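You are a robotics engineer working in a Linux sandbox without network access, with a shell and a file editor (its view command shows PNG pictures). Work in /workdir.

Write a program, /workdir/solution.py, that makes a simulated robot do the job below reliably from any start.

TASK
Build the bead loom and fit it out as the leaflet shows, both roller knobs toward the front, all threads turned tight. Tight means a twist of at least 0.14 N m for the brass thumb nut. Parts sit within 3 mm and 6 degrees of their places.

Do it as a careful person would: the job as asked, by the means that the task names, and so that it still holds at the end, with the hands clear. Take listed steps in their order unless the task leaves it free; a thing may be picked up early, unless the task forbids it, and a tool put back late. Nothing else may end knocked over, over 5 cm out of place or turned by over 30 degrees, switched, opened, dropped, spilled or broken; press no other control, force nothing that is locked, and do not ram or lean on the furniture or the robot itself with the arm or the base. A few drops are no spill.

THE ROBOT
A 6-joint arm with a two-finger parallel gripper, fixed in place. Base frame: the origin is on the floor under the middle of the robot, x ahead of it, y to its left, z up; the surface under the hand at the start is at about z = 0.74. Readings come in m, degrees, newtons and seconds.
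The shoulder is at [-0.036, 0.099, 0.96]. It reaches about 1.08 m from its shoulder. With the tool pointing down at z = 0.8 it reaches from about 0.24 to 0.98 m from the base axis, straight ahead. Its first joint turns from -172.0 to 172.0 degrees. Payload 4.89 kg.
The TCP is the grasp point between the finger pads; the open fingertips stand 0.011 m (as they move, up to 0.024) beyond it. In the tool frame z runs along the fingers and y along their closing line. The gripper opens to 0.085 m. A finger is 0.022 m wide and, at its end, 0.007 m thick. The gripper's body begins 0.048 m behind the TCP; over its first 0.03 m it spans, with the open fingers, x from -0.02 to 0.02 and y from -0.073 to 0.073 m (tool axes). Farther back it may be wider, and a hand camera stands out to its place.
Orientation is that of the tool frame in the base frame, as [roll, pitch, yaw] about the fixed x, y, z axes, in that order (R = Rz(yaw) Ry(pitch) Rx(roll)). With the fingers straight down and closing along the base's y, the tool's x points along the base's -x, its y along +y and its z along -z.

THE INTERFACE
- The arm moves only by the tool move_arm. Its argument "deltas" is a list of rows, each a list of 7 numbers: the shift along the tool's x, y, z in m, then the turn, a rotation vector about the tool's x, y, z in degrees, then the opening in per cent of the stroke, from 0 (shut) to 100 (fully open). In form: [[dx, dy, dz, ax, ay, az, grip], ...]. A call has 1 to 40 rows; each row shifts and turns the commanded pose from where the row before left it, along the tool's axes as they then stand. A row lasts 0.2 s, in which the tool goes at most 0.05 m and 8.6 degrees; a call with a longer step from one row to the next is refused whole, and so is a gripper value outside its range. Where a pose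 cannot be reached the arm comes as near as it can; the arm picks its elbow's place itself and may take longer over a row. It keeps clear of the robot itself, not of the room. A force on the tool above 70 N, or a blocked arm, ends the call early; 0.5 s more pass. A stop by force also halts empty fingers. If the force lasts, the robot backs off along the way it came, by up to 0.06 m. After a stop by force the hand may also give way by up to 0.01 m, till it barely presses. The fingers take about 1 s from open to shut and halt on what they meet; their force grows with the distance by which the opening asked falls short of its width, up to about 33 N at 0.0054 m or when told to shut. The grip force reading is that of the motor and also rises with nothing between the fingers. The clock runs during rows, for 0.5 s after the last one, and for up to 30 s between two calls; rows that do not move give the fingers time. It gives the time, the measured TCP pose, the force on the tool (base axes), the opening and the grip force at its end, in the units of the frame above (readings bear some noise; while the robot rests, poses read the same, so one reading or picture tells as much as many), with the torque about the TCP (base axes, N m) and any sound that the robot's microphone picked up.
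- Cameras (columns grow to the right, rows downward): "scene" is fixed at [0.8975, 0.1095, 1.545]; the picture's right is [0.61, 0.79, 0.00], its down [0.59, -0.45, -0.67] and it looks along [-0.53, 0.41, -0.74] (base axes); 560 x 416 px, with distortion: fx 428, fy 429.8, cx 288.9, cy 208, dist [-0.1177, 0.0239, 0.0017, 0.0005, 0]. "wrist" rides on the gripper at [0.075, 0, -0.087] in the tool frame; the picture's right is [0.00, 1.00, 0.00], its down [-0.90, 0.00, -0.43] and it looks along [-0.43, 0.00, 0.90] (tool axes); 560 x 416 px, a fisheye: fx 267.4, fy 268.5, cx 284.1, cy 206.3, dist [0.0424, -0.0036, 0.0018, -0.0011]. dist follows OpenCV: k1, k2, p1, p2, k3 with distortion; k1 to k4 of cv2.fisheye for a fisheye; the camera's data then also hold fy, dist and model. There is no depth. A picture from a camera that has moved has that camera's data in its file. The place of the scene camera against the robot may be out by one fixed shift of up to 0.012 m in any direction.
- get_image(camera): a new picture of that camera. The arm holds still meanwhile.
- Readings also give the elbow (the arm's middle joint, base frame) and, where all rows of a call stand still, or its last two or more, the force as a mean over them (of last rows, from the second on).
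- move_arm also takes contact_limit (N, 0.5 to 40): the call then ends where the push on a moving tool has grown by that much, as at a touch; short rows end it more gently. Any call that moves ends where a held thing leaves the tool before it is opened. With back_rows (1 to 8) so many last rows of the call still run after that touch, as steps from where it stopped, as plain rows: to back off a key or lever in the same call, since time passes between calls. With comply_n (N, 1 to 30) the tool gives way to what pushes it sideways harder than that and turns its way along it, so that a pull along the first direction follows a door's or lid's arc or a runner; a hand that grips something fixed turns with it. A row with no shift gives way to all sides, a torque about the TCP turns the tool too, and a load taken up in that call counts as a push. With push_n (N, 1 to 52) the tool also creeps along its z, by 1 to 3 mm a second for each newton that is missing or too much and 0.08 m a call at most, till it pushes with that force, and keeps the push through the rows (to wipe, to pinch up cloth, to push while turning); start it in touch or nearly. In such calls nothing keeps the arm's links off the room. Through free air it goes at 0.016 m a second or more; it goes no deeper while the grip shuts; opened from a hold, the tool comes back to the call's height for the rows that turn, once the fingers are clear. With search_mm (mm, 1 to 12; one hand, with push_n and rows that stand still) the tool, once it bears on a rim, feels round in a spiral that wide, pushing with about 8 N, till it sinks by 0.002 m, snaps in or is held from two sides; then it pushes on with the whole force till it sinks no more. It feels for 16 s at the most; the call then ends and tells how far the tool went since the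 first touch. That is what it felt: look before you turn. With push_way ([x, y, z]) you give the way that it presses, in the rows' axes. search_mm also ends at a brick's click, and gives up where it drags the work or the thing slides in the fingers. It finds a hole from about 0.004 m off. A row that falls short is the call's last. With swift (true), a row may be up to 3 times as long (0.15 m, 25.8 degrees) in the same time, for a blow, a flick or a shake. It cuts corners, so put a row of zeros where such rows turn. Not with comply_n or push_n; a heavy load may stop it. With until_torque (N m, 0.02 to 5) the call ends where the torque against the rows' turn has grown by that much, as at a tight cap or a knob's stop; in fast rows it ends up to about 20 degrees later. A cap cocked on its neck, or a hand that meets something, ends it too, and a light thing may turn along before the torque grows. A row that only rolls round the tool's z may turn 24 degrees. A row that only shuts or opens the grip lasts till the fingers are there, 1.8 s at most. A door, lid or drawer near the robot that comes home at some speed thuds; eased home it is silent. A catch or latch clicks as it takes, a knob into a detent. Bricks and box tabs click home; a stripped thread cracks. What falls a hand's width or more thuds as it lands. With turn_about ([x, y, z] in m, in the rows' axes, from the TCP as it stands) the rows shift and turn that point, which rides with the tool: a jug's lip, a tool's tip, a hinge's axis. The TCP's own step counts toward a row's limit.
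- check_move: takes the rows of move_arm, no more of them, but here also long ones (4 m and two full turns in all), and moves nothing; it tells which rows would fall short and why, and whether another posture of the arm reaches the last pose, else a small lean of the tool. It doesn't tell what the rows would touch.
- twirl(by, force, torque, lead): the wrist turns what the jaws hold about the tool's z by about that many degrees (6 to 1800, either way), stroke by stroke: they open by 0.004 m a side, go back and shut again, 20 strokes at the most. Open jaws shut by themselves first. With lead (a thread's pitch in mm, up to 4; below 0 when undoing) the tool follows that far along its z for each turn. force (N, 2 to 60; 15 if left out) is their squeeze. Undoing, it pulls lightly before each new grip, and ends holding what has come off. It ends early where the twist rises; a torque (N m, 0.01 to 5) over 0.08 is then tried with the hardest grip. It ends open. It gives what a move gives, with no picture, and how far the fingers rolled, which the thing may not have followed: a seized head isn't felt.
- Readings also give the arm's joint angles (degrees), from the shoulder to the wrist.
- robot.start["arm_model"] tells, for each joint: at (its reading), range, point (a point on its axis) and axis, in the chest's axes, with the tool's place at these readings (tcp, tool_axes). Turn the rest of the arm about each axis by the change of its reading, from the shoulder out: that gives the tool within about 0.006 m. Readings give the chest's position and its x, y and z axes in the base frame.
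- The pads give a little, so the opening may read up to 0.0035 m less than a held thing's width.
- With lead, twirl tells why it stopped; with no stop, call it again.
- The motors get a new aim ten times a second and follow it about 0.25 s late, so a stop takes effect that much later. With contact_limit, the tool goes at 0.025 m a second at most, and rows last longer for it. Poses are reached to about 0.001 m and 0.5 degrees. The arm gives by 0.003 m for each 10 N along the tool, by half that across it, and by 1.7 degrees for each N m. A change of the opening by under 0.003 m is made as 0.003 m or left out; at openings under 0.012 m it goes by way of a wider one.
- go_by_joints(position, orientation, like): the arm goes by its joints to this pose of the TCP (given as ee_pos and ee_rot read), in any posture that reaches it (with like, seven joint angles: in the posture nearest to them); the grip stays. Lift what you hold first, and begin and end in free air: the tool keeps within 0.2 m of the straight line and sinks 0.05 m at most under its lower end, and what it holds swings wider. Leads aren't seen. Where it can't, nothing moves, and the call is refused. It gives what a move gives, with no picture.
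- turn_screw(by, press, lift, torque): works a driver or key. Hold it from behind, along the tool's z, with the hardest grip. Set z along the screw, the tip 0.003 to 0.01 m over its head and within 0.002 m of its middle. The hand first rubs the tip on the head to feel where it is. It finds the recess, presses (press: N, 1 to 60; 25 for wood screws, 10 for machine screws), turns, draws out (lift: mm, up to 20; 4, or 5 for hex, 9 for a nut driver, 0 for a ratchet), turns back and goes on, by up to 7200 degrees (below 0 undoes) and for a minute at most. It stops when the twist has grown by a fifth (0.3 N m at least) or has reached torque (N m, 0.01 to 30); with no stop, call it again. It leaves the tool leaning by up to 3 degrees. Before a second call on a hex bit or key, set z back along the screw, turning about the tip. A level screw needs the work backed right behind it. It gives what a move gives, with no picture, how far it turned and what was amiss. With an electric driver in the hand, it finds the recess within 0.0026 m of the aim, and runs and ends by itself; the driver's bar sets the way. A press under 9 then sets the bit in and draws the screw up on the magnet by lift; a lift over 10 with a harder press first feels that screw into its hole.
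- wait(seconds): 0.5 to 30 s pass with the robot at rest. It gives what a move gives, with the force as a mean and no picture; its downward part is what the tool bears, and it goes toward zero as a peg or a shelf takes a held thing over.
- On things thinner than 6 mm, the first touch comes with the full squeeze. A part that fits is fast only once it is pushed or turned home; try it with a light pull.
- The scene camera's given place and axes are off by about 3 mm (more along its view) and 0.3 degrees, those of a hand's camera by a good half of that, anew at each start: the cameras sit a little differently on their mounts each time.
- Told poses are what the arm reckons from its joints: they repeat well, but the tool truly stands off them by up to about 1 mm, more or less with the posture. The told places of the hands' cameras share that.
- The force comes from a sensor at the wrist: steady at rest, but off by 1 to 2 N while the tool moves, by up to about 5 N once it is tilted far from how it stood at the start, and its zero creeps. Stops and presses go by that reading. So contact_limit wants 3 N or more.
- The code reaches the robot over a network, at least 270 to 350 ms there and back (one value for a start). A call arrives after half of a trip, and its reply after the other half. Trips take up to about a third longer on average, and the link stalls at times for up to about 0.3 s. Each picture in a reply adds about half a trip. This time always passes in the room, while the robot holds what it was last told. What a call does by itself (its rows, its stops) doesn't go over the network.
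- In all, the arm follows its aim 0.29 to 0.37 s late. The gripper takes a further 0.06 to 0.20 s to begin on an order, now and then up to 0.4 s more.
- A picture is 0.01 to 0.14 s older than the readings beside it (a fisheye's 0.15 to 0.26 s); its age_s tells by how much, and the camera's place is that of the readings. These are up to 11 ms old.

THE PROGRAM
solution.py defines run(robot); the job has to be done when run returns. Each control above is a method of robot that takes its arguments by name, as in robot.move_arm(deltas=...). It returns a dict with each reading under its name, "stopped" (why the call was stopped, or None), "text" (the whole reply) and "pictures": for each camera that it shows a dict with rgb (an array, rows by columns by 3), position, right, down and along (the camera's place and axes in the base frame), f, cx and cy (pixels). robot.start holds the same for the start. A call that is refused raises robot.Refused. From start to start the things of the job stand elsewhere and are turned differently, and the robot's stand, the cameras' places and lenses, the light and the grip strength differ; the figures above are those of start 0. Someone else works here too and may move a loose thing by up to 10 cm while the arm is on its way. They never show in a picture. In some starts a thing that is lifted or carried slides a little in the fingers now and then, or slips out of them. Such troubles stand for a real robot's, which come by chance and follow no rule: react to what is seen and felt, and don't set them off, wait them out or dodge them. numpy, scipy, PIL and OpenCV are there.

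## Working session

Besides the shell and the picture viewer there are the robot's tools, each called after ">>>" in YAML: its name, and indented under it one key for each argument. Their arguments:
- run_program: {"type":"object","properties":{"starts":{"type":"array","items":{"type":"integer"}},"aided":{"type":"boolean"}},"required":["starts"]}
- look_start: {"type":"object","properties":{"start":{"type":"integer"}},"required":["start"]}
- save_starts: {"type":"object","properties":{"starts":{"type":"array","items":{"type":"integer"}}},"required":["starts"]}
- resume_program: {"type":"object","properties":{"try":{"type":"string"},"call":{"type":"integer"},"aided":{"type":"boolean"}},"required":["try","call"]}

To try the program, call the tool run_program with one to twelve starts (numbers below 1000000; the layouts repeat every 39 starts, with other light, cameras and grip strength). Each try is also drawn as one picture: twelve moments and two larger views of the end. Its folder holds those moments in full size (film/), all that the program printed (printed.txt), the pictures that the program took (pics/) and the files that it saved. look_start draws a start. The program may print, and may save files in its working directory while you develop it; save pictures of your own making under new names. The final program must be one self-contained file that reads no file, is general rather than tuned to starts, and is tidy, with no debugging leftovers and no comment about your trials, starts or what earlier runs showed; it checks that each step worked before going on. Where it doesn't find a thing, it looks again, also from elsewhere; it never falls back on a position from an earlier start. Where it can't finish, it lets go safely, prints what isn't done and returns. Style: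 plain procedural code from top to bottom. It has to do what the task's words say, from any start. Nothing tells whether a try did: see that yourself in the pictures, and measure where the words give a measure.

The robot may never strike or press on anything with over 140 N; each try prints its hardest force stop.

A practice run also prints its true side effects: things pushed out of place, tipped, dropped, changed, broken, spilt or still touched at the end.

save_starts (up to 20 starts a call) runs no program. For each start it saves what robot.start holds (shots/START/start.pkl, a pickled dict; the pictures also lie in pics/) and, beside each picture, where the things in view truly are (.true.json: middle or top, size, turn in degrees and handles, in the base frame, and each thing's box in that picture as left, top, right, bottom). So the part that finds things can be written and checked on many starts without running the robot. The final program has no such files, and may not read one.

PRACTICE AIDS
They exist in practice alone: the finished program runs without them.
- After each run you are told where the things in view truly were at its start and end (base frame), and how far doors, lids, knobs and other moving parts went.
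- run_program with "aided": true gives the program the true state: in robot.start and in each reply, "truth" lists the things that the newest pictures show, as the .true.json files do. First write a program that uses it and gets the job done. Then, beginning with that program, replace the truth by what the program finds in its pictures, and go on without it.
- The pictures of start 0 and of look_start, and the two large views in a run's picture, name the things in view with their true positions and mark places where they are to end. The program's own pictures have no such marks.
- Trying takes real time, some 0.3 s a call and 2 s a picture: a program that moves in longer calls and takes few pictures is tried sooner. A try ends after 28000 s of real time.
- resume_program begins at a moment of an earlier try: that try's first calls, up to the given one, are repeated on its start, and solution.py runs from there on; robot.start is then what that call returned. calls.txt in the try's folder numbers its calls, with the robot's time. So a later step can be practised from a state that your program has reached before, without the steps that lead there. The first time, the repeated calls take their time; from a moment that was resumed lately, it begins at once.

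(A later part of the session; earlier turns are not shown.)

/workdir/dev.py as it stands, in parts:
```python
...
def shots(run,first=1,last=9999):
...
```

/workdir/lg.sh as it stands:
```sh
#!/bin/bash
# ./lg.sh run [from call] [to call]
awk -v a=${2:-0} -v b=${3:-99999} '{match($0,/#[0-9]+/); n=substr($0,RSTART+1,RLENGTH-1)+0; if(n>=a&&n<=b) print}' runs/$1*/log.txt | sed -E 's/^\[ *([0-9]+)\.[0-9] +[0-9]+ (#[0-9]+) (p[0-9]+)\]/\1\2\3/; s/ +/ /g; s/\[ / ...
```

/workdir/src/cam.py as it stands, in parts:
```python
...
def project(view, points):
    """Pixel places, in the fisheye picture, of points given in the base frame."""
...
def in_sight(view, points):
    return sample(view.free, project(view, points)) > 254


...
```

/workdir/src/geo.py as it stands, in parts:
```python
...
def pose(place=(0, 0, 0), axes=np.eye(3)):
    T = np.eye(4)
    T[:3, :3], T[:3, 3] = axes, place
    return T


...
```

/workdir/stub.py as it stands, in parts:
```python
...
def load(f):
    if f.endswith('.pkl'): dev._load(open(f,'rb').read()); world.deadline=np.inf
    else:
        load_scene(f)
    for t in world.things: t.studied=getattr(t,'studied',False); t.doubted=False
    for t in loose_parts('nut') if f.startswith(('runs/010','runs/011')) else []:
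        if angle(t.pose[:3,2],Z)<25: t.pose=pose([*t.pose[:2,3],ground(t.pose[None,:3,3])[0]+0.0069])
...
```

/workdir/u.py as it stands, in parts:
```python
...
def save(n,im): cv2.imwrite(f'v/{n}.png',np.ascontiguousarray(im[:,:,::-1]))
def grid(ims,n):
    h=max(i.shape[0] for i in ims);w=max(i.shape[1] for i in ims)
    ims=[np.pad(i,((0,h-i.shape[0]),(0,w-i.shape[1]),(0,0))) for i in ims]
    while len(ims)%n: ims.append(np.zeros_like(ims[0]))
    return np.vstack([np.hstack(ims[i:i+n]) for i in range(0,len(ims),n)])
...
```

View /workdir/v/a.png

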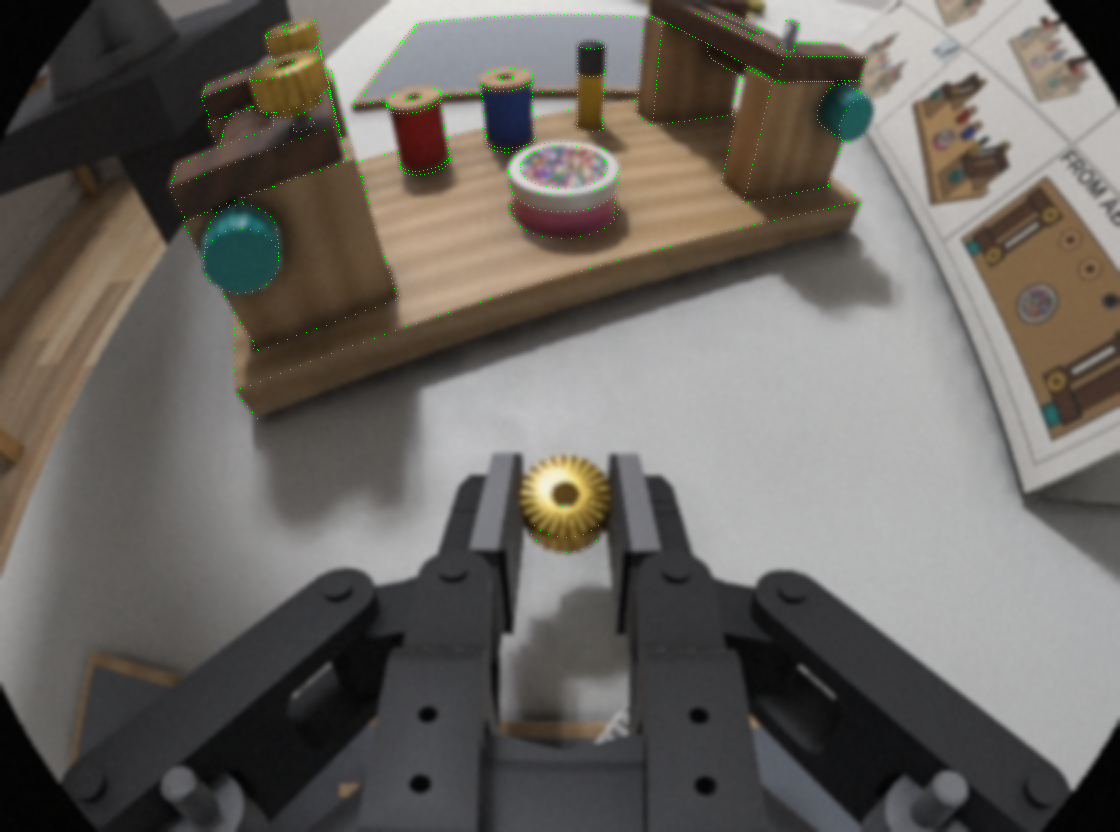

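```bash
cd /workdir && W=260 ./lg.sh 020_start40 0 64; cat src/cam.py
```

```text
20#7p3 bed .61 [.3397 .4613 .7601]
55#19p8 off aim [1.3 -2.8 1.4 -2.2 -1.2 2.6]
56#21p9 trays [np.float64(0.41), np.float64(0.39)] raised 936 1107
81#29p13 mount [.5 2.2 4.4 -1.7 1.7 .2] [.3386 .4599 .76 ] 114.59265740380324
89#32p14 off aim [-1.1 1.3 .8 . 3.5 -1.7]
106#41p18 off aim [1.8 -1. -.6 -. -1.7 -5.2]
114#46p20 off aim [-.2 1.7 .7 1.7 1.7 5.2]
128#53p23 off aim [-.7 -1.6 -.5 1.7 -7. -. ]
139#60p26 off aim [-1.1 .9 1.7 -3.5 3.5 -1.8]
147#64p28 found roller .61 [.6471 .3928 .7601] 90 .60 [.5903 .3926 .7599] 90
147#64p28 found bridge .73 [.1118 .3518 .754 ] 180 .66 [-.0364 .3962 .7529] 7
147#64p28 found cheek .78 [.0327 .4898 .7796] 0 .69 [.1788 .4948 .7795] 0 .68 [.1701 .5702 .7796] 0 .66 [.0958 .4868 .7795] 0
147#64p28 found tin .68 [.7407 .5449 .7611] 0
147#64p28 found red spool .50 [.5216 .3558 .7529] 90
147#64p28 found blue spool .50 [.6369 .5599 .7658] 0
147#64p28 found needle case .49 [.6823 .5452 .778 ] 0
147#64p28 found nut .64 [.7466 .437 .7549] 0 .62 [.7427 .4869 .7549] 0 .59 [.6907 .4871 .7549] 0 .51 [.5407 .4311 .7514] 87
147#64p28 found comb .48 [.8269 .4899 .7468] 0 .38 [.8359 .4904 .7499] 48
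147#64p28 CHECKPOINT 0 rss 443 cpu 76
147#64p28 PLAN True tin [.7407 .5449 .7611] 3.48 .0455 [-. . 17.9515] lean 0 0 [.3613 .4703 .7669]


# ---------------------------------------------------------------- pictures

MOUNT = pose((0.075, 0, -0.088), Rotation.from_euler("xyz", (-25.5, 0, 90), degrees=True).as_matrix())
CANVAS, CANVAS_FOCUS = 640, 250
SURE = 0.3
WIDE, NARROW = (11, 9, 8, 7, 6, 5, 4, 3, 2, 2, 1.5), (4, 3, 3, 2, 2, 1.5)
LOOSE = np.array([0.02, 0.02, 0.01, 0.3, 0.3, 0.5])
LEVEL = np.array([0.02, 0.02, 0.0005, 0.002, 0.002, 0.5])

world = Record(things=[], mount_error=np.eye(4), tall=np.zeros((0, 3)), deadline=np.inf, failed_grips=[])


def project(view, points):
    """Pixel places, in the fisheye picture, of points given in the base frame."""
    q = (points - view.pose[:3, 3]) @ view.pose[:3, :3]
    r = np.hypot(q[..., 0], q[..., 1]) + 1e-12
    t = np.arctan2(r, q[..., 2])
    s, k = np.minimum(t * t, 3), view.dist
    scale = t * (1 + s * (k[0] + s * (k[1] + s * (k[2] + s * k[3])))) / r
    return q[..., :2] * scale[..., None] * view.focus + view.centre


def sample(image, pixels):
    """Bilinear values of an image at an array of pixel places; zero outside it."""
    count = pixels.size // 2
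    grid = np.zeros((count // 256 + 1, 256, 2), np.float32)
    grid.reshape(-1, 2)[:count] = pixels.reshape(-1, 2)
    values = cv2.remap(image, grid, None, cv2.INTER_LINEAR).reshape(-1, *image.shape[2:])
    return values[:count].reshape(pixels.shape[:-1] + image.shape[2:])


def in_sight(view, points):
    return sample(view.free, project(view, points)) > 254


def as_view(picture, gap):
    """A white-balanced picture with its camera, and a mask of what the hand leaves free."""
    axes = np.transpose([picture["right"], picture["down"], picture["along"]])
    told = pose(picture["position"], Rotation.from_matrix(axes).as_matrix())
    view = Record(told=told, pose=told @ world.mount_error, tool=told @ inverse(MOUNT), maps=None,
                  dist=picture["dist"], focus=np.array([picture["f"], picture["fy"]]),
                  centre=np.array([picture["cx"], picture["cy"]]))
    image = cv2.GaussianBlur(picture["rgb"].astype(np.float32), (0, 0), 0.7) + 4
    view.grey = np.log(picture["rgb"].mean(2).astype(np.float32) + 10)
    view.free = np.zeros(image.shape[:2], np.uint8)
    cv2.circle(view.free, view.centre.astype(int), int(1.08 * view.focus[0]), 255, -1)
    view.free[:3] = view.free[-3:] = view.free[:, :3] = view.free[:, -3:] = 0
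    grid = np.array(list(itertools.product((0, 0.5, 1), repeat=3)))
    for low, high in hand_blocks(gap):
        hull = cv2.convexHull(project(view, carry(view.tool, low + grid * (high - low))).astype(np.int32))
        cv2.fillConvexPoly(view.free, hull, 0)
    view.free = cv2.erode(view.free, np.ones((7, 7)))
    some = np.log(image[::4, ::4][view.free[::4, ::4] > 0])
    grey = some[np.ptp(some, axis=1) <= max(0.2, np.percentile(np.ptp(some, axis=1), 15))]
    white = np.median(grey[grey[:, 1] >= np.median(grey[:, 1])], 0)
    view.image = image * np.exp(np.log(180) - white).astype(np.float32)
    return view


def likeness(rgb, colour):
    """How well pixels match a colour of the palette (or one colour each), from 0 to 1."""
    logs = np.log(rgb + 1e-3)
    a, b = logs[..., 0] - logs[..., 1], logs[..., 2] - logs[..., 1]
    hue, width, low, high, bright = PALETTE[colour].T
    off = (np.degrees(np.arctan2(b, a)) - hue + 180) % 360 - 180
    level = np.hypot(a, b)
    inside = np.minimum((level - low) / (0.5 * np.abs(low)), (high - level) / (0.4 * high))
    inside = np.minimum(inside, (bright - rgb[..., 1]) / 40)
    return np.exp(-0.5 * (off / width) ** 2) * np.clip(inside + 0.5, 0, 1)


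# ---------------------------------------------------------------- fitting a model to pictures

def unscreened(view, points, T, others):
    """Which points, of a thing at pose T, neither the hand nor the other things hide."""
    seen, eye = in_sight(view, points), view.pose[:3, 3]
    way, size = unit(eye - T[:3, 3]), np.linalg.norm(points - T[:3, 3], axis=1).max(initial=0)
    for other in others:
        shape, d = SHAPES[other.name], other.pose[:3, 3] - T[:3, 3]
        if other.name != "tray" and np.linalg.norm(d - max(d @ way, 0) * way) < size + shape.radius:
            back = inverse(other.pose)
            seen[seen] = ~screened(shape, carry(back, points[seen] + MM * way), carry(back, eye))
    return seen


def visible_edges(name, T, view, others):
    """The visible edge points and directions of a thing, in its own axes."""
    points, tangents = outline(SHAPES[name], carry(inverse(T), view.pose[:3, 3]))
    seen = unscreened(view, carry(T, points), T, others)
    return points[seen], tangents[seen]


def edge_offsets(view, points, tangents, reach):
    """Seek the picture's edges across the model's: offsets (px), contrasts, and px per metre."""
    pixels = project(view, points[:, None] + 1e-5 * np.vstack([0 * X, X, Y, Z]))
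    slopes = (pixels[:, 1:] - pixels[:, :1]) / 1e-5
    along = np.einsum("nk,nkj->nj", tangents, slopes)
    long_enough = np.linalg.norm(along, axis=1) > 0.3 * np.linalg.norm(slopes, axis=2).max(1)
    along = unit(along)
    across = along[:, ::-1] * [-1, 1]
    steps = np.arange(-reach - 1.5, reach + 1.6, 0.5)
    line = pixels[:, :1] + steps[:, None] * across[:, None]
    profile = sum(sample(view.image, line + k * along[:, None]) for k in (-1.5, 0, 1.5)) / 3
    change = profile[:, 4:] - profile[:, :-4]
    tint = change - change.mean(-1, keepdims=True)
    contrast = np.sqrt(np.mean(change ** 2 + 4 * tint ** 2, -1)) / (profile.mean((1, 2))[:, None] + 15)
    before, here, after, steps = contrast[:, :-2], contrast[:, 1:-1], contrast[:, 2:], steps[3:-3]
    merit = ((here >= before) & (here > after)) * np.minimum(here, 0.3) * np.exp(-1.4 * (steps / reach) ** 2)
    best = np.arange(len(points)), merit.argmax(1)
    bend = np.minimum(before[best] - 2 * here[best] + after[best], -1e-6)
    offsets = steps[best[1]] + np.clip(0.25 * (before[best] - after[best]) / bend, -0.25, 0.25)
    return offsets, here[best] * (merit[best] > 0) * long_enough, np.einsum("nkj,nj->nk", slopes, across)


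def firmness(name, contrast):
    """How surely a contrast marks an edge of this thing; bare metal stands out little."""
    faint = 0.02 if name == "comb" else 0.035
    return np.clip(contrast / faint - 1, 0, 2) / 2


def edge_equations(name, T, view, edges, reach):
    """Weighted linear equations that tie a small move of the thing to the edges seen."""
    points = carry(T, edges[0])
    offsets, contrast, slopes = edge_offsets(view, points, edges[1] @ T[:3, :3].T, reach)
    weights = np.sqrt(firmness(name, contrast) / (1 + (offsets / (0.35 * reach)) ** 2))
    return points, slopes * weights[:, None], offsets * weights


def fit(name, guess, views, others=(), give=LOOSE, reaches=WIDE, frame=None):
    """The pose near the guess that suits the pictures; `give` is the guess's doubt along and about a frame's axes."""
    frame = pose(guess[:3, 3]) if frame is None else frame
    into = np.kron(np.eye(2), frame[:3, :3].T)
    into[:3, 3:] = frame[:3, :3].T @ np.cross(frame[:3, 3] - guess[:3, 3], np.eye(3))
    prior = into.T @ np.diag(give ** -2.0) @ into
    T = guess
    for count, reach in enumerate(reaches):
        if count % 3 == 0:
            edges = [visible_edges(name, T, view, others) for view in views]
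        H, g = prior.copy(), prior @ difference(T, guess)
        for view, seen in zip(views, edges):
            if len(seen[0]):
                points, slopes, offsets = edge_equations(name, T, view, seen, reach)
                A = np.hstack([slopes, np.cross(points - T[:3, 3], slopes)])
                H, g = H + A.T @ A, g + A.T @ offsets
        T = nudged(T, np.linalg.solve(H, g))
    return T


def remount(error, views):
    world.mount_error = error
    for view in views:
        view.pose, view.maps = view.told @ error, None


def calibrate(things, views):
    """Fit the camera's place on the hand, together with the poses of level things that the views show."""
    prior = np.r_[[0.003] * 3, [0.004] * 3, np.tile(LEVEL * [1, 1, 0.1, 1, 1, 1], len(things))] ** -2.0
    for reach in (7, 6, 5, 4, 3, 3, 2, 2, 1.5, 1.5):
        H, g = np.diag(prior), np.zeros(len(prior))
        g[:6] = prior[:6] * difference(world.mount_error, np.eye(4))
        for (k, thing), view in itertools.product(enumerate(things, 1), views):
            edges = visible_edges(thing.name, thing.pose, view, ())
            if len(edges[0]):
                points, slopes, offsets = edge_equations(thing.name, thing.pose, view, edges, reach)
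                A, eye, axes = np.zeros((len(points), len(prior))), view.pose[:3, 3], view.told[:3, :3]
                A[:, :6] = -np.hstack([slopes @ axes, np.cross(points - eye, slopes) @ axes])
                A[:, 6 * k:6 * k + 6] = np.hstack([slopes, np.cross(points - thing.pose[:3, 3], slopes)])
                H, g = H + A.T @ A, g + A.T @ offsets
        steps = np.linalg.solve(H, g).reshape(-1, 6)
        remount(nudged(world.mount_error, steps[0]), views)
        for thing, step in zip(things, steps[1:]):
            thing.pose = nudged(thing.pose, step)


def support(name, T, views, others=()):
    """How well edges and colours bear out a thing at this pose, from 0 to 1."""
    edges, colours = [], []
    for view in views:
        points, tangents = visible_edges(name, T, view, others)
        if len(points):
            offsets, contrast, _ = edge_offsets(view, carry(T, points), tangents @ T[:3, :3].T, 2)
            edges += list(firmness(name, contrast) * np.exp(-0.5 * (offsets / 0.8) ** 2))
        points, wanted = facing(SHAPES[name], carry(inverse(T), view.pose[:3, 3]))
        seen = unscreened(view, carry(T, points), T, others)
        colours += list(likeness(sample(view.image, project(view, carry(T, points[seen]))), wanted[seen]))
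    return sum(edges) / (len(edges) + 12) * np.sqrt(sum(colours) / (len(colours) + 3))


def teeth(T, views):
    """How clearly a comb's teeth show along the edge that this pose takes for its top, from 0 to 1."""
    y, best = np.linspace(-0.022, 0.022, 89), 0
    waves = np.exp(2j * np.pi * y / TOOTH_PITCH * np.array([[1], [0.7], [0.8], [1.2]])) * np.hanning(len(y))
    for view in views:
        eye = carry(inverse(T), view.pose[:3, 3])
        for x, z in [(0.003 * np.sign(eye[0]), 0.0097)] + [(0, 0.011)] * int(eye[2] > 0.02):
            line = carry(T, np.c_[0 * y + x, y, 0 * y + z])
            if in_sight(view, line).all():
                grey = sample(view.grey, project(view, line))
                power = np.abs(waves @ (grey - grey.mean()) / len(y)) ** 2
                best = max(best, power[0] / (power[0] + 4 * power[1:].mean() + 0.002 ** 2))
    return best


def best_twin(name, T, views, others=()):
    """Of the poses with the same outline, the one whose details the pictures show."""
    if name == "comb":
        return max((T, T @ turn(Y, 180)), key=lambda P: teeth(P, views) + 0.01 * P[2, 2])
    twins = [T @ twin for twin in SHAPES[name].twins]
    if len(twins) == 1:
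        return T
    return max(twins, key=lambda P: support(name, P, views, others) + 0.005 * P[2, 2])


def best_views(views, place, count):
    """Near views of a place, from as different sides as there are."""
    spots = place + 0.02 * np.array([0 * X, X, -X, Y, -Y])
    left, chosen = [v for v in views if in_sight(v, spots).sum() >= 4], []

    def merit(view):
        way = view.pose[:3, 3] - place
        apart = min([angle(way, v.pose[:3, 3] - place) for v in chosen] + [35])
        return (apart + 5) / (way @ way)

    while left and len(chosen) < count:
        chosen.append(left.pop(int(np.argmax([merit(view) for view in left]))))
    return chosen


# ---------------------------------------------------------------- searching pictures for a model

def stripes(grey, period):
    """How strongly each pixel belongs to stripes of this period, from 0 to 1."""
    y, x = np.mgrid[-12:13, -12:13] / period
    strength = 0
    for a in np.arange(8) * np.pi / 8:
        along, across = x * np.cos(a) + y * np.sin(a), y * np.cos(a) - x * np.sin(a)
        window = np.exp(-0.5 * ((along / 1.5) ** 2 + (across / 0.6) ** 2))
        waves = [window / window.sum() * np.exp(2j * np.pi * rate * along) for rate in (1, 0.65)]
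        fine, coarse = (np.hypot(cv2.filter2D(grey, -1, w.real), cv2.filter2D(grey, -1, w.imag)) for w in waves)
        strength = np.maximum(strength, fine - coarse)
    return strength ** 2 / (strength ** 2 + max(0.005, 6 * np.percentile(strength, 90)) ** 2)


def overhead_pixels(view):
    """For each pixel of a camera in the same place that looks straight down, the view's pixel."""
    u = (np.arange(CANVAS) - CANVAS / 2) / CANVAS_FOCUS
    return project(view, view.pose[:3, 3] + np.stack(np.broadcast_arrays(u, u[:, None], -1), -1))


def overhead_maps(view):
    """The view as seen straight down: a map per colour, then maps of edges in 8 directions."""
    if view.maps is None:
        pixels = overhead_pixels(view)
        image, free = sample(view.image, pixels), sample(view.free, pixels) > 254
        small = cv2.GaussianBlur(view.image, (0, 0), 0.6)
        maps = [sample(likeness(small, colour), pixels) for colour in range(ANY)]
        rim = CANVAS // 5
        grey = cv2.remap(view.grey, pixels[rim:-rim, rim:-rim].astype(np.float32), None, cv2.INTER_CUBIC)
        maps[TOOTHED] *= np.pad(stripes(grey, TOOTH_PITCH * CANVAS_FOCUS / (view.pose[2, 3] - TABLE - 0.02)), rim)
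        image = cv2.GaussianBlur(image, (0, 0), 0.8)
        level = cv2.blur(image.mean(2), (7, 7)) + 15
        image = image + 1.2 * (image - image.mean(2, keepdims=True))
        gx, gy = (cv2.Sobel(image, cv2.CV_32F, k, 1 - k) / 4 for k in (1, 0))
        xx, xy, yy = (cv2.blur((a * b).mean(2), (3, 3)) / level ** 2 for a, b in ((gx, gx), (gx, gy), (gy, gy)))
        for a in np.arange(8) * np.pi / 8:
            across = xx * np.sin(a) ** 2 - xy * np.sin(2 * a) + yy * np.cos(a) ** 2
            edge = np.maximum(across - 3 * (xx + yy - across), 0)
            edge = cv2.dilate(edge / (edge + 0.06 ** 2), np.ones((3, 3)))
            maps.append(cv2.GaussianBlur(edge, (0, 0), 1.2))
        view.maps = np.array([np.where(free, 255 * m, 70).astype(np.uint8) for m in maps])
        view.maps[TOOTHED] *= free
    return view.maps


def template(shape, eye, count):
    """Edge points, their directions, face points and their colours, as seen from a direction."""
    key = tuple(np.round(6 * unit(eye)))
    if key not in shape.templates:
        eye = unit(key) * (0.2 + shape.radius)
        (points, tangents), (faces, colours) = outline(shape, eye), facing(shape, eye)
        if not len(faces):
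            faces, colours = shape.faces[:1], shape.colours[:1]
        a, b = (np.linspace(0, len(p) - 1, n).astype(int) for p, n in ((points, count), (faces, count // 2)))
        shape.templates[key] = points[a], tangents[a], faces[b], colours[b]
    return shape.templates[key]


def stances(name, up, period, levels):
    """Poses over the origin in which a thing rests, with this axis up, on surfaces at these heights."""
    shape, T = SHAPES[name], swing(up, Z)
    foot = carry(T, shape.points)[:, 2].min()
    turns = max(1, round(np.radians(period) * min(shape.radius, 0.1) / 0.008))
    return np.array([shift(z=level - foot) @ turn(Z, period * k / turns) @ T
                     for level in (levels if np.abs(up).max() > 0.99 else levels[:1]) for k in range(turns)])


def rate_stances(name, view, poses, places):
    """Edge and colour marks of each pose shifted to each place, in one view."""
    shape, eye = SHAPES[name], view.pose[:3, 3]
    count = 120 if shape.radius > 0.1 else 48
    rows = [template(shape, carry(inverse(T), eye - [*places.mean(0), 0]), count) for T in poses]
    points, tangents, faces, colours = (np.array(column) for column in zip(*rows))
    turned = poses[:, :3, :3].transpose(0, 2, 1)
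    points = np.hstack([points, faces]) @ turned + poses[:, None, :3, 3] - eye
    tangents, middle = tangents @ turned, points[:, :count] + [*places.mean(0), 0]
    flat = tangents[..., :2] - middle[..., :2] * tangents[..., 2:] / middle[..., 2:]
    ways = np.round(np.arctan2(flat[..., 1], flat[..., 0]) * 8 / np.pi).astype(int) % 8
    scale = (-CANVAS_FOCUS / points[..., 2:]).astype(np.float32)
    index = np.hstack([ANY + ways, colours])[..., None].astype(np.int32)
    for k in (1, 0):
        pixel = (points[..., k, None].astype(np.float32) + places[:, k].astype(np.float32)) * scale
        index = index * CANVAS + np.clip(pixel + (CANVAS / 2 + 0.5), 0, CANVAS - 1).astype(np.int32)
    values = overhead_maps(view).ravel()[index]
    return np.array([values[:, :count].mean(1), values[:, count:].mean(1)]) / 255


def guesses(name, rest, views, places, count, others):
    """The most promising rough poses of a thing resting in one way at these places, no two alike."""
    size, found, kept = SHAPES[name].radius, [], []
    tiles = np.floor(places / max(0.07, size)) @ [1, 1000]
    for tile in np.unique(tiles):
        here = places[tiles == tile]
        middle = np.array([*here.mean(0), TABLE + 0.02])
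        chosen = best_views(views, middle, 4)
        if chosen:
            poses = stances(name, *rest, levels_near(name, middle))
            edges, colours = np.mean([rate_stances(name, view, poses, here) for view in chosen], 0)
            marks = edges * np.sqrt(colours)
            found += [(marks[i, j], shift(*here[j]) @ poses[i])
                      for i in np.argsort(-marks.max(1))[:10] for j in np.argsort(-marks[i])[:6]]
    for _, T in sorted(found, key=lambda f: -f[0])[:60 * count]:
        near = [P for P in kept if distance(P, T) < 0.8 * size]
        if len(kept) < count and len(near) < 3 and not any(alike(name, P, T, 0.3 * size) for P in near):
            kept += [T] if name == "tray" or overlap(name, T, others) < 0.45 else []
    return kept


def alike(name, A, B, tolerance):
    """Whether a thing fills about the same space at two poses."""
    shape = SHAPES[name]
    if distance(A, B) > tolerance + 0.3 * shape.radius:
        return False
    return np.percentile(clearance(shape, carry(inverse(A) @ B, shape.edges[::3])), 90) < 0.4 * tolerance


def levels_near(name, place):
    """Heights of the surfaces near a place that a thing may lie on."""
    levels = [TABLE]
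    for thing in world.things:
        shape = SHAPES[thing.name]
        if thing.name in ("tray", "comb block", "bed") and name not in ("tray", "bed"):
            if depth_outside(shape.solids[0], carry(inverse(thing.pose), place)) < 0.06:
                top = thing.pose[2, 3] + shape.solids[0].at[2] + shape.solids[0].half[2]
                if min(abs(top - level) for level in levels) > 0.003:
                    levels.append(top)
    return levels


def coloured_places(name, views, places):
    """Those of the places that show the thing's main colour."""
    shape = SHAPES[name]
    colour = {"tray": FELT, "comb": TOOTHED}.get(name, shape.solids[0].colour)
    total, count = np.zeros(len(places)), np.zeros(len(places))
    for view in views:
        spots = np.c_[places, np.full(len(places), TABLE + 0.018)]
        way = spots - view.pose[:3, 3]
        pixels = way[:, :2] * -CANVAS_FOCUS / way[:, 2:] + CANVAS / 2
        maps = overhead_maps(view)
        width = int((0.05 if name in ("bridge", "tin") else 0.02) * CANVAS_FOCUS / -way[0, 2])
        patch = cv2.blur(maps[colour], (width, width))
        weight = in_sight(view, spots) * (np.abs(pixels - CANVAS / 2).max(1) < CANVAS / 2 - 20)
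        total, count = total + weight * sample(patch, pixels) / 255, count + weight
    least = {PINE: 0.45, FELT: 0.2, TOOTHED: 0.005, PINK: 0.02}.get(colour, 0.1)
    return places[total > least * np.maximum(count, 0.5)]


def overlap(name, T, others):
    """The share of a thing's core that would lie inside other things or the table."""
    shape = SHAPES[name]
    points = carry(T, shape.core)
    inside = points[:, 2] < TABLE - 0.001
    for other in others:
        if distance(T, other.pose) < shape.radius + SHAPES[other.name].radius:
            inside |= clearance(SHAPES[other.name], carry(inverse(other.pose), points)) < 0
    return inside.mean()


def tidied(name, T):
    """The same look with the thing's z up if it has two like ends, and a round thing's x up."""
    if name in TWO_ENDED and T[2, 2] < 0:
        T = T @ turn(X, 180)
    return T @ turn(Z, bearing(T[2, :2])) if SHAPES[name].solids[0].round else T


def examine(name, guess, views, others, reaches=WIDE):
    """Fit a rough pose freely and as lying level; give the better, as a thing with its score."""
    shape = SHAPES[name]
    views = best_views(views, guess[:3, 3], 5)
    if name in ("bed", "tray"):
        T = fit(name, guess, views, others, LEVEL * [1, 1, 0.2, 0.2, 0.2, 1], reaches)
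        T = best_twin(name, T, views, others)
        return Record(name=name, pose=T, score=support(name, T, views, others))
    T = fit(name, guess, views, others, LOOSE, reaches)
    T = fit(name, best_twin(name, T, views, others), views, others, reaches=(3, 2, 1.5))
    score = support(name, T, views, others)
    k = np.abs(T[2, :3]).argmax()
    up = T[:3, k] * np.sign(T[2, k])
    if shape.solids[0].round and k < 2:
        up = unit(Z - T[2, 2] * T[:3, 2])
    if angle(up, Z) < 12:
        level = pose(T[:3, 3], swing(up, Z)[:3, :3] @ T[:3, :3])
        level = fit(name, level, views, others, LEVEL * [1, 1, 6, 1, 1, 1], (3, 2, 1.5))
        drop = min(carry(level, shape.points)[:, 2].min() - np.array(levels_near(name, T[:3, 3])), key=abs)
        if abs(drop) < 0.0025:
            level = fit(name, raised(level, -drop), views, others, LEVEL * [1, 1, 0.2, 1, 1, 1], (2, 1.5))
        level_score = support(name, level, views, others)
        if level_score > 0.96 * score:
            T, score = level, level_score
    foot = carry(T, shape.points)[:, 2].min()
    afloat = max(0, foot - max(levels_near(name, T[:3, 3])) - 0.004)
    score *= max(0, 1 - 4 * overlap(name, T, others)) * max(0.5, 1 - 20 * afloat)
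    score *= teeth(T, views) if name == "comb" else 1
    return Record(name=name, pose=tidied(name, T), score=score, studied=False, doubted=False)


def polish(thing, views, others):
    """The best fit of a thing when it is begun anew from poses near its own."""
    jitter = np.random.default_rng(0).normal(size=(6, 6)) * [0.0015, 0.0015, 0.002, 0.1, 0.1, 0.05]
    for step, reaches in zip(jitter, [WIDE, NARROW, NARROW] * 2):
        again = examine(thing.name, nudged(thing.pose, step), views, others, reaches)
        thing = again if again.score > thing.score else thing
    return thing


def distinct(things):
    """The things, the surest first, without those that share their space with a surer one."""
    kept = []
    for thing in sorted(things, key=lambda t: -t.score):
        if thing.score > 0.05 and overlap(thing.name, thing.pose, kept) < 0.03:
            kept.append(thing)
    return kept


def search(name, views, places, count, others, effort=1):
    """Up to `count` things of this name at these places, the surest first."""
    places = coloured_places(name, views, places)
    for other in others:
        solid = SHAPES[other.name].solids[0]
        if other.name in ("bed", "comb block") and solid.colour == SHAPES[name].solids[0].colour:
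            spots = carry(inverse(other.pose), np.c_[places, np.full(len(places), other.pose[2, 3])])
            places = places[np.any(np.abs(spots[:, :2]) > solid.half[:2] - 0.012, 1)]
    tried = [examine(name, T, views, others) for rest in SHAPES[name].rests
             for T in guesses(name, rest, views, places, effort * (2 + 3 * count), others)]
    tried = distinct(tried)[:count + 2]
    return distinct([t if name in BOARDS else polish(t, views, others) for t in tried])[:count]


def lattice(middle, radius, step):
    u = np.arange(-radius, radius + step / 2, step)
    places = np.stack(np.meshgrid(u, u), -1).reshape(-1, 2)
    return middle[:2] + places[np.hypot(*places.T) <= radius]
```

```bash
cd /workdir && ls shots/1 shots/1/pics; python3 - <<'E'
import json,glob
for f in glob.glob('/workdir/shots/1/**/*scene*.true.json',recursive=True):
    d=json.load(open(f))
    d=d if isinstance(d,list) else d.get('things',d)
    for t in d: print(t['name'],t.get('centre'),t.get('yaw'),t.get('tilt'))
E
cat > t32.py <<'E'
from dev import *
S=shots('020_start40',14,28)
P=np.array([[.5654,.4733,.7591],[.8261,.4901,.751],[0.7267,0.3851,0.7519]])
rows=[]
for p in P:
    ims=[]
    for k,v in S.items():
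        if in_sight(v,p[None])[0]:
            u=project(v,p).astype(int);d=np.linalg.norm(v.pose[:3,3]-p)
            im=np.clip(v.image,0,255).astype(np.uint8)
            im=cv2.getRectSubPix(im,(90,90),(float(u[0]),float(u[1])))
            im=cv2.resize(im,None,fx=2.5,fy=2.5,interpolation=cv2.INTER_CUBIC);cv2.putText(im,f'{k} {d:.2f}',(2,12),0,0.45,(255,0,0),1);ims.append((d,im))
    rows+=[i for d,i in sorted(ims,key=lambda x:x[0])[:5]]+[np.zeros((225,225,3),np.uint8)]*max(0,5-len(ims))
save('a',grid(rows,5))
E
python3 t32.py
```

```text
shots/1:
pics
start.pkl

shots/1/pics:
000_scene.json
000_scene.png
000_scene.true.json
000_wrist.json
000_wrist.png
000_wrist.true.json
bead loom bed [0.339, 0.46, 0.791] 115.0 0
loom cheek [0.033, 0.49, 0.779] -180.0 0
loom cheek [0.179, 0.495, 0.779] -113.0 0
loom cheek [0.096, 0.487, 0.779] 63.0 0
loom cheek [0.17, 0.571, 0.779] -69.0 0
warp roller [0.59, 0.385, 0.76] 0.0 2
loom bridge [-0.036, 0.396, 0.753] 120.0 7
warp comb [0.565, 0.478, 0.759] -130.0 0
warp roller [0.647, 0.385, 0.76] 0.0 2
loom bridge [0.112, 0.352, 0.754] 7.0 0
warp comb [0.827, 0.49, 0.751] -4.0 0
red thread spool [0.522, 0.356, 0.753] 85.0 90
blue thread spool [0.637, 0.56, 0.766] -170.0 0
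yellow needle case [0.683, 0.545, 0.778] 0.0 0
seed bead tin [0.741, 0.545, 0.761] 0.0 0
brass thumb nut [0.747, 0.437, 0.755] 35.0 0
```

View /workdir/v/a.png

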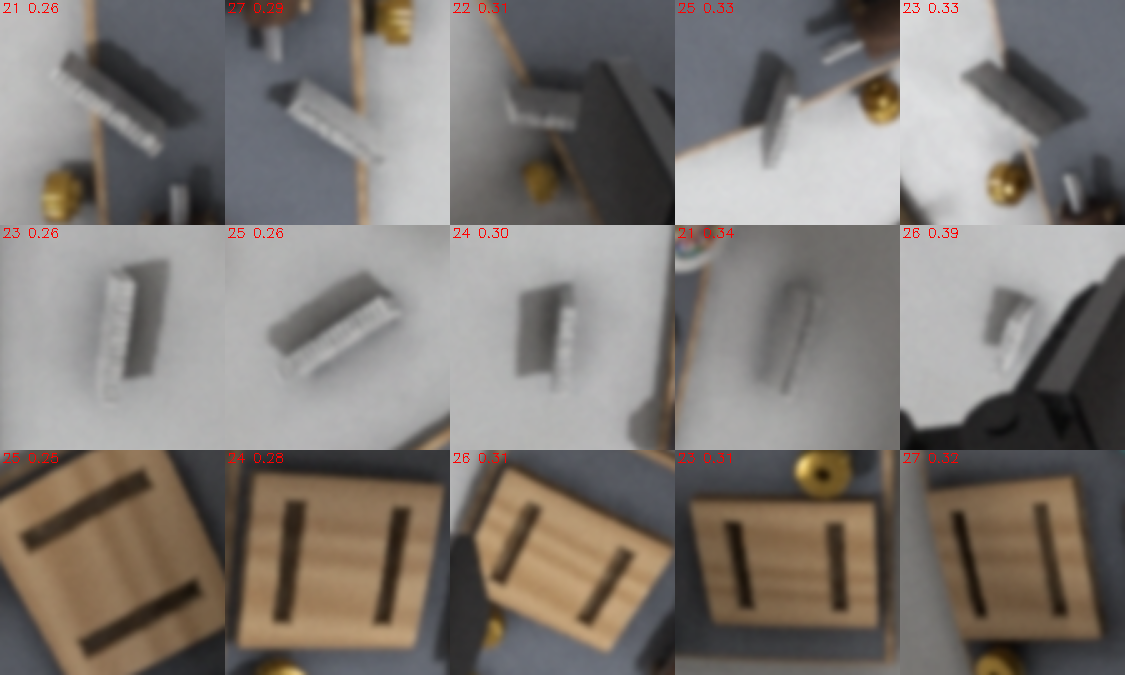

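```bash
cd /workdir && grep -n "SETBACK\|CHECKPOINT" runs/020_start42/log.txt | cut -c1-110;  ./lg.sh 020_start42 0 9999 | grep -n "" | sed -n '1,25p' | cut -c1-200
```

```text
16:[ 124.1   520 #57 p27] CHECKPOINT 0 rss 420 cpu 79
32:[ 237.8   852 #88 p36] CHECKPOINT 1 rss 420 cpu 91
76:[ 346.5  1286 #137 p41] CHECKPOINT 2 rss 420 cpu 92
126:[ 470.1  1653 #192 p45] SETBACK the blue spool did not go into its seat
161:[ 609.9  2097 #253 p58] CHECKPOINT 3 rss 420 cpu 96
180:[ 671.5  2316 #276 p61] CHECKPOINT 4 rss 420 cpu 97
194:[ 719.3  2481 #292 p64] CHECKPOINT 5 rss 420 cpu 98
226:[ 817.9  3058 #327 p68] CHECKPOINT 6 rss 420 cpu 100
237:[ 853.0  3200 #340 p71] CHECKPOINT 7 rss 420 cpu 101
249:[ 885.9  3391 #354 p74] CHECKPOINT 8 rss 420 cpu 102
260:[ 918.8  3517 #366 p77] CHECKPOINT 9 rss 420 cpu 102
271:[ 953.9  3659 #378 p80] CHECKPOINT 10 rss 420 cpu 104
321:[1084.0  4318 #434 p84] SETBACK the bridge did not go into its seat
375:[1263.5  5104 #514 p97] SETBACK the bridge did not go into its seat
432:[1468.6  6039 #604 p114] SETBACK the bridge did not go into its seat
487:[1655.3  6938 #686 p127] SETBACK the bridge did not go into its seat
541:[1834.3  7794 #766 p140] SETBACK the bridge did not go into its seat
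1:14#6p3 bed .67 [.3577 .5962 .7601]
2:25#9p4 off aim [1.1 -.7 1.3 2.5 .1 .6]
3:40#19p9 trays [np.float64(0.49), np.float64(0.43)] raised 1364 1080
4:65#27p13 mount [-1.5 -2.7 1.3 -1.8 .1 -.5] [.3575 .5968 .76 ] 179.92250566325032
5:85#36p17 off aim [-.7 1.2 1.2 -5.4 1.1 -1.7]
6:122#55p26 off aim [.6 -1.2 1.4 -. -. -1.7]
7:124#57p27 found roller .63 [.6484 .4926 .76 ] 90 .61 [.5917 .4925 .7599] 90
8:124#57p27 found bridge .79 [.0004 .4371 .7538] 0 .73 [.1963 .4128 .7532] 9
9:124#57p27 found cheek .81 [.1747 .5621 .7794] 0 .79 [. .6511 .7793] 0 .76 [.137 .6721 .7794] 0 .76 [.1079 .6102 .7795] 0
10:124#57p27 found tin .65 [.7351 .6856 .7589] 16
11:124#57p27 found red spool .71 [.6472 .5947 .7669] 2
12:124#57p27 found blue spool .59 [.646 .6659 .7668] 4
13:124#57p27 found needle case .57 [.6844 .6446 .7781] 2
14:124#57p27 found nut .67 [.7848 .5826 .7487] 15 .63 [.6901 .439 .7556] 4 .61 [.5365 .4536 .7506] 90 .61 [.7336 .432 .7556] 2
15:124#57p27 found comb .73 [.5582 .5968 .7591] 0 .70 [.755 .5448 .7592] 0
16:124#57p27 CHECKPOINT 0 rss 420 cpu 79
17:124#57p27 PLAN False tin [.7351 .6856 .7589] 3.45 .0455 [2.0679 -.5541 11.708 ] lean 15 30 [.4415 .4408 .753 ]
18:175#66p31 close tin [.7388 .74 ] [.1264 .0902 .0453] 16
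19:175#66p31 PLAN False tin [.7352 .6857 .759 ] 3.45 .0455 [2.0679 -.5541 11.708 ] lean 15 30 [.4415 .4408 .753 ]
20:184#68p32 pick tin .55 [-.2 -. .1 -. .1 -8.3]
21:190#70p32 gap .0452 .0455 [-.6 .3 .1 1.2 .3 -.3]
22:196#73p33 hold tin [.45 .43 .42 .2 .2 .16 .43 .43 .43 .21 .27 .44 .39 .23] [.2 .1 .3 .4 -. . ]
23:201#74p33 down [-.5 -.1 .6 .8 -1.4 -4.2]
24:205#76p33 PLAN True tin [.4415 .4408 .753 ] 3.48 .0455 [. -. 17.9515] lean 0 0 [.3576 .6217 .767 ]
25:213#78p34 pick tin .6 [.1 -.5 . .2 -.2 -. ]
```

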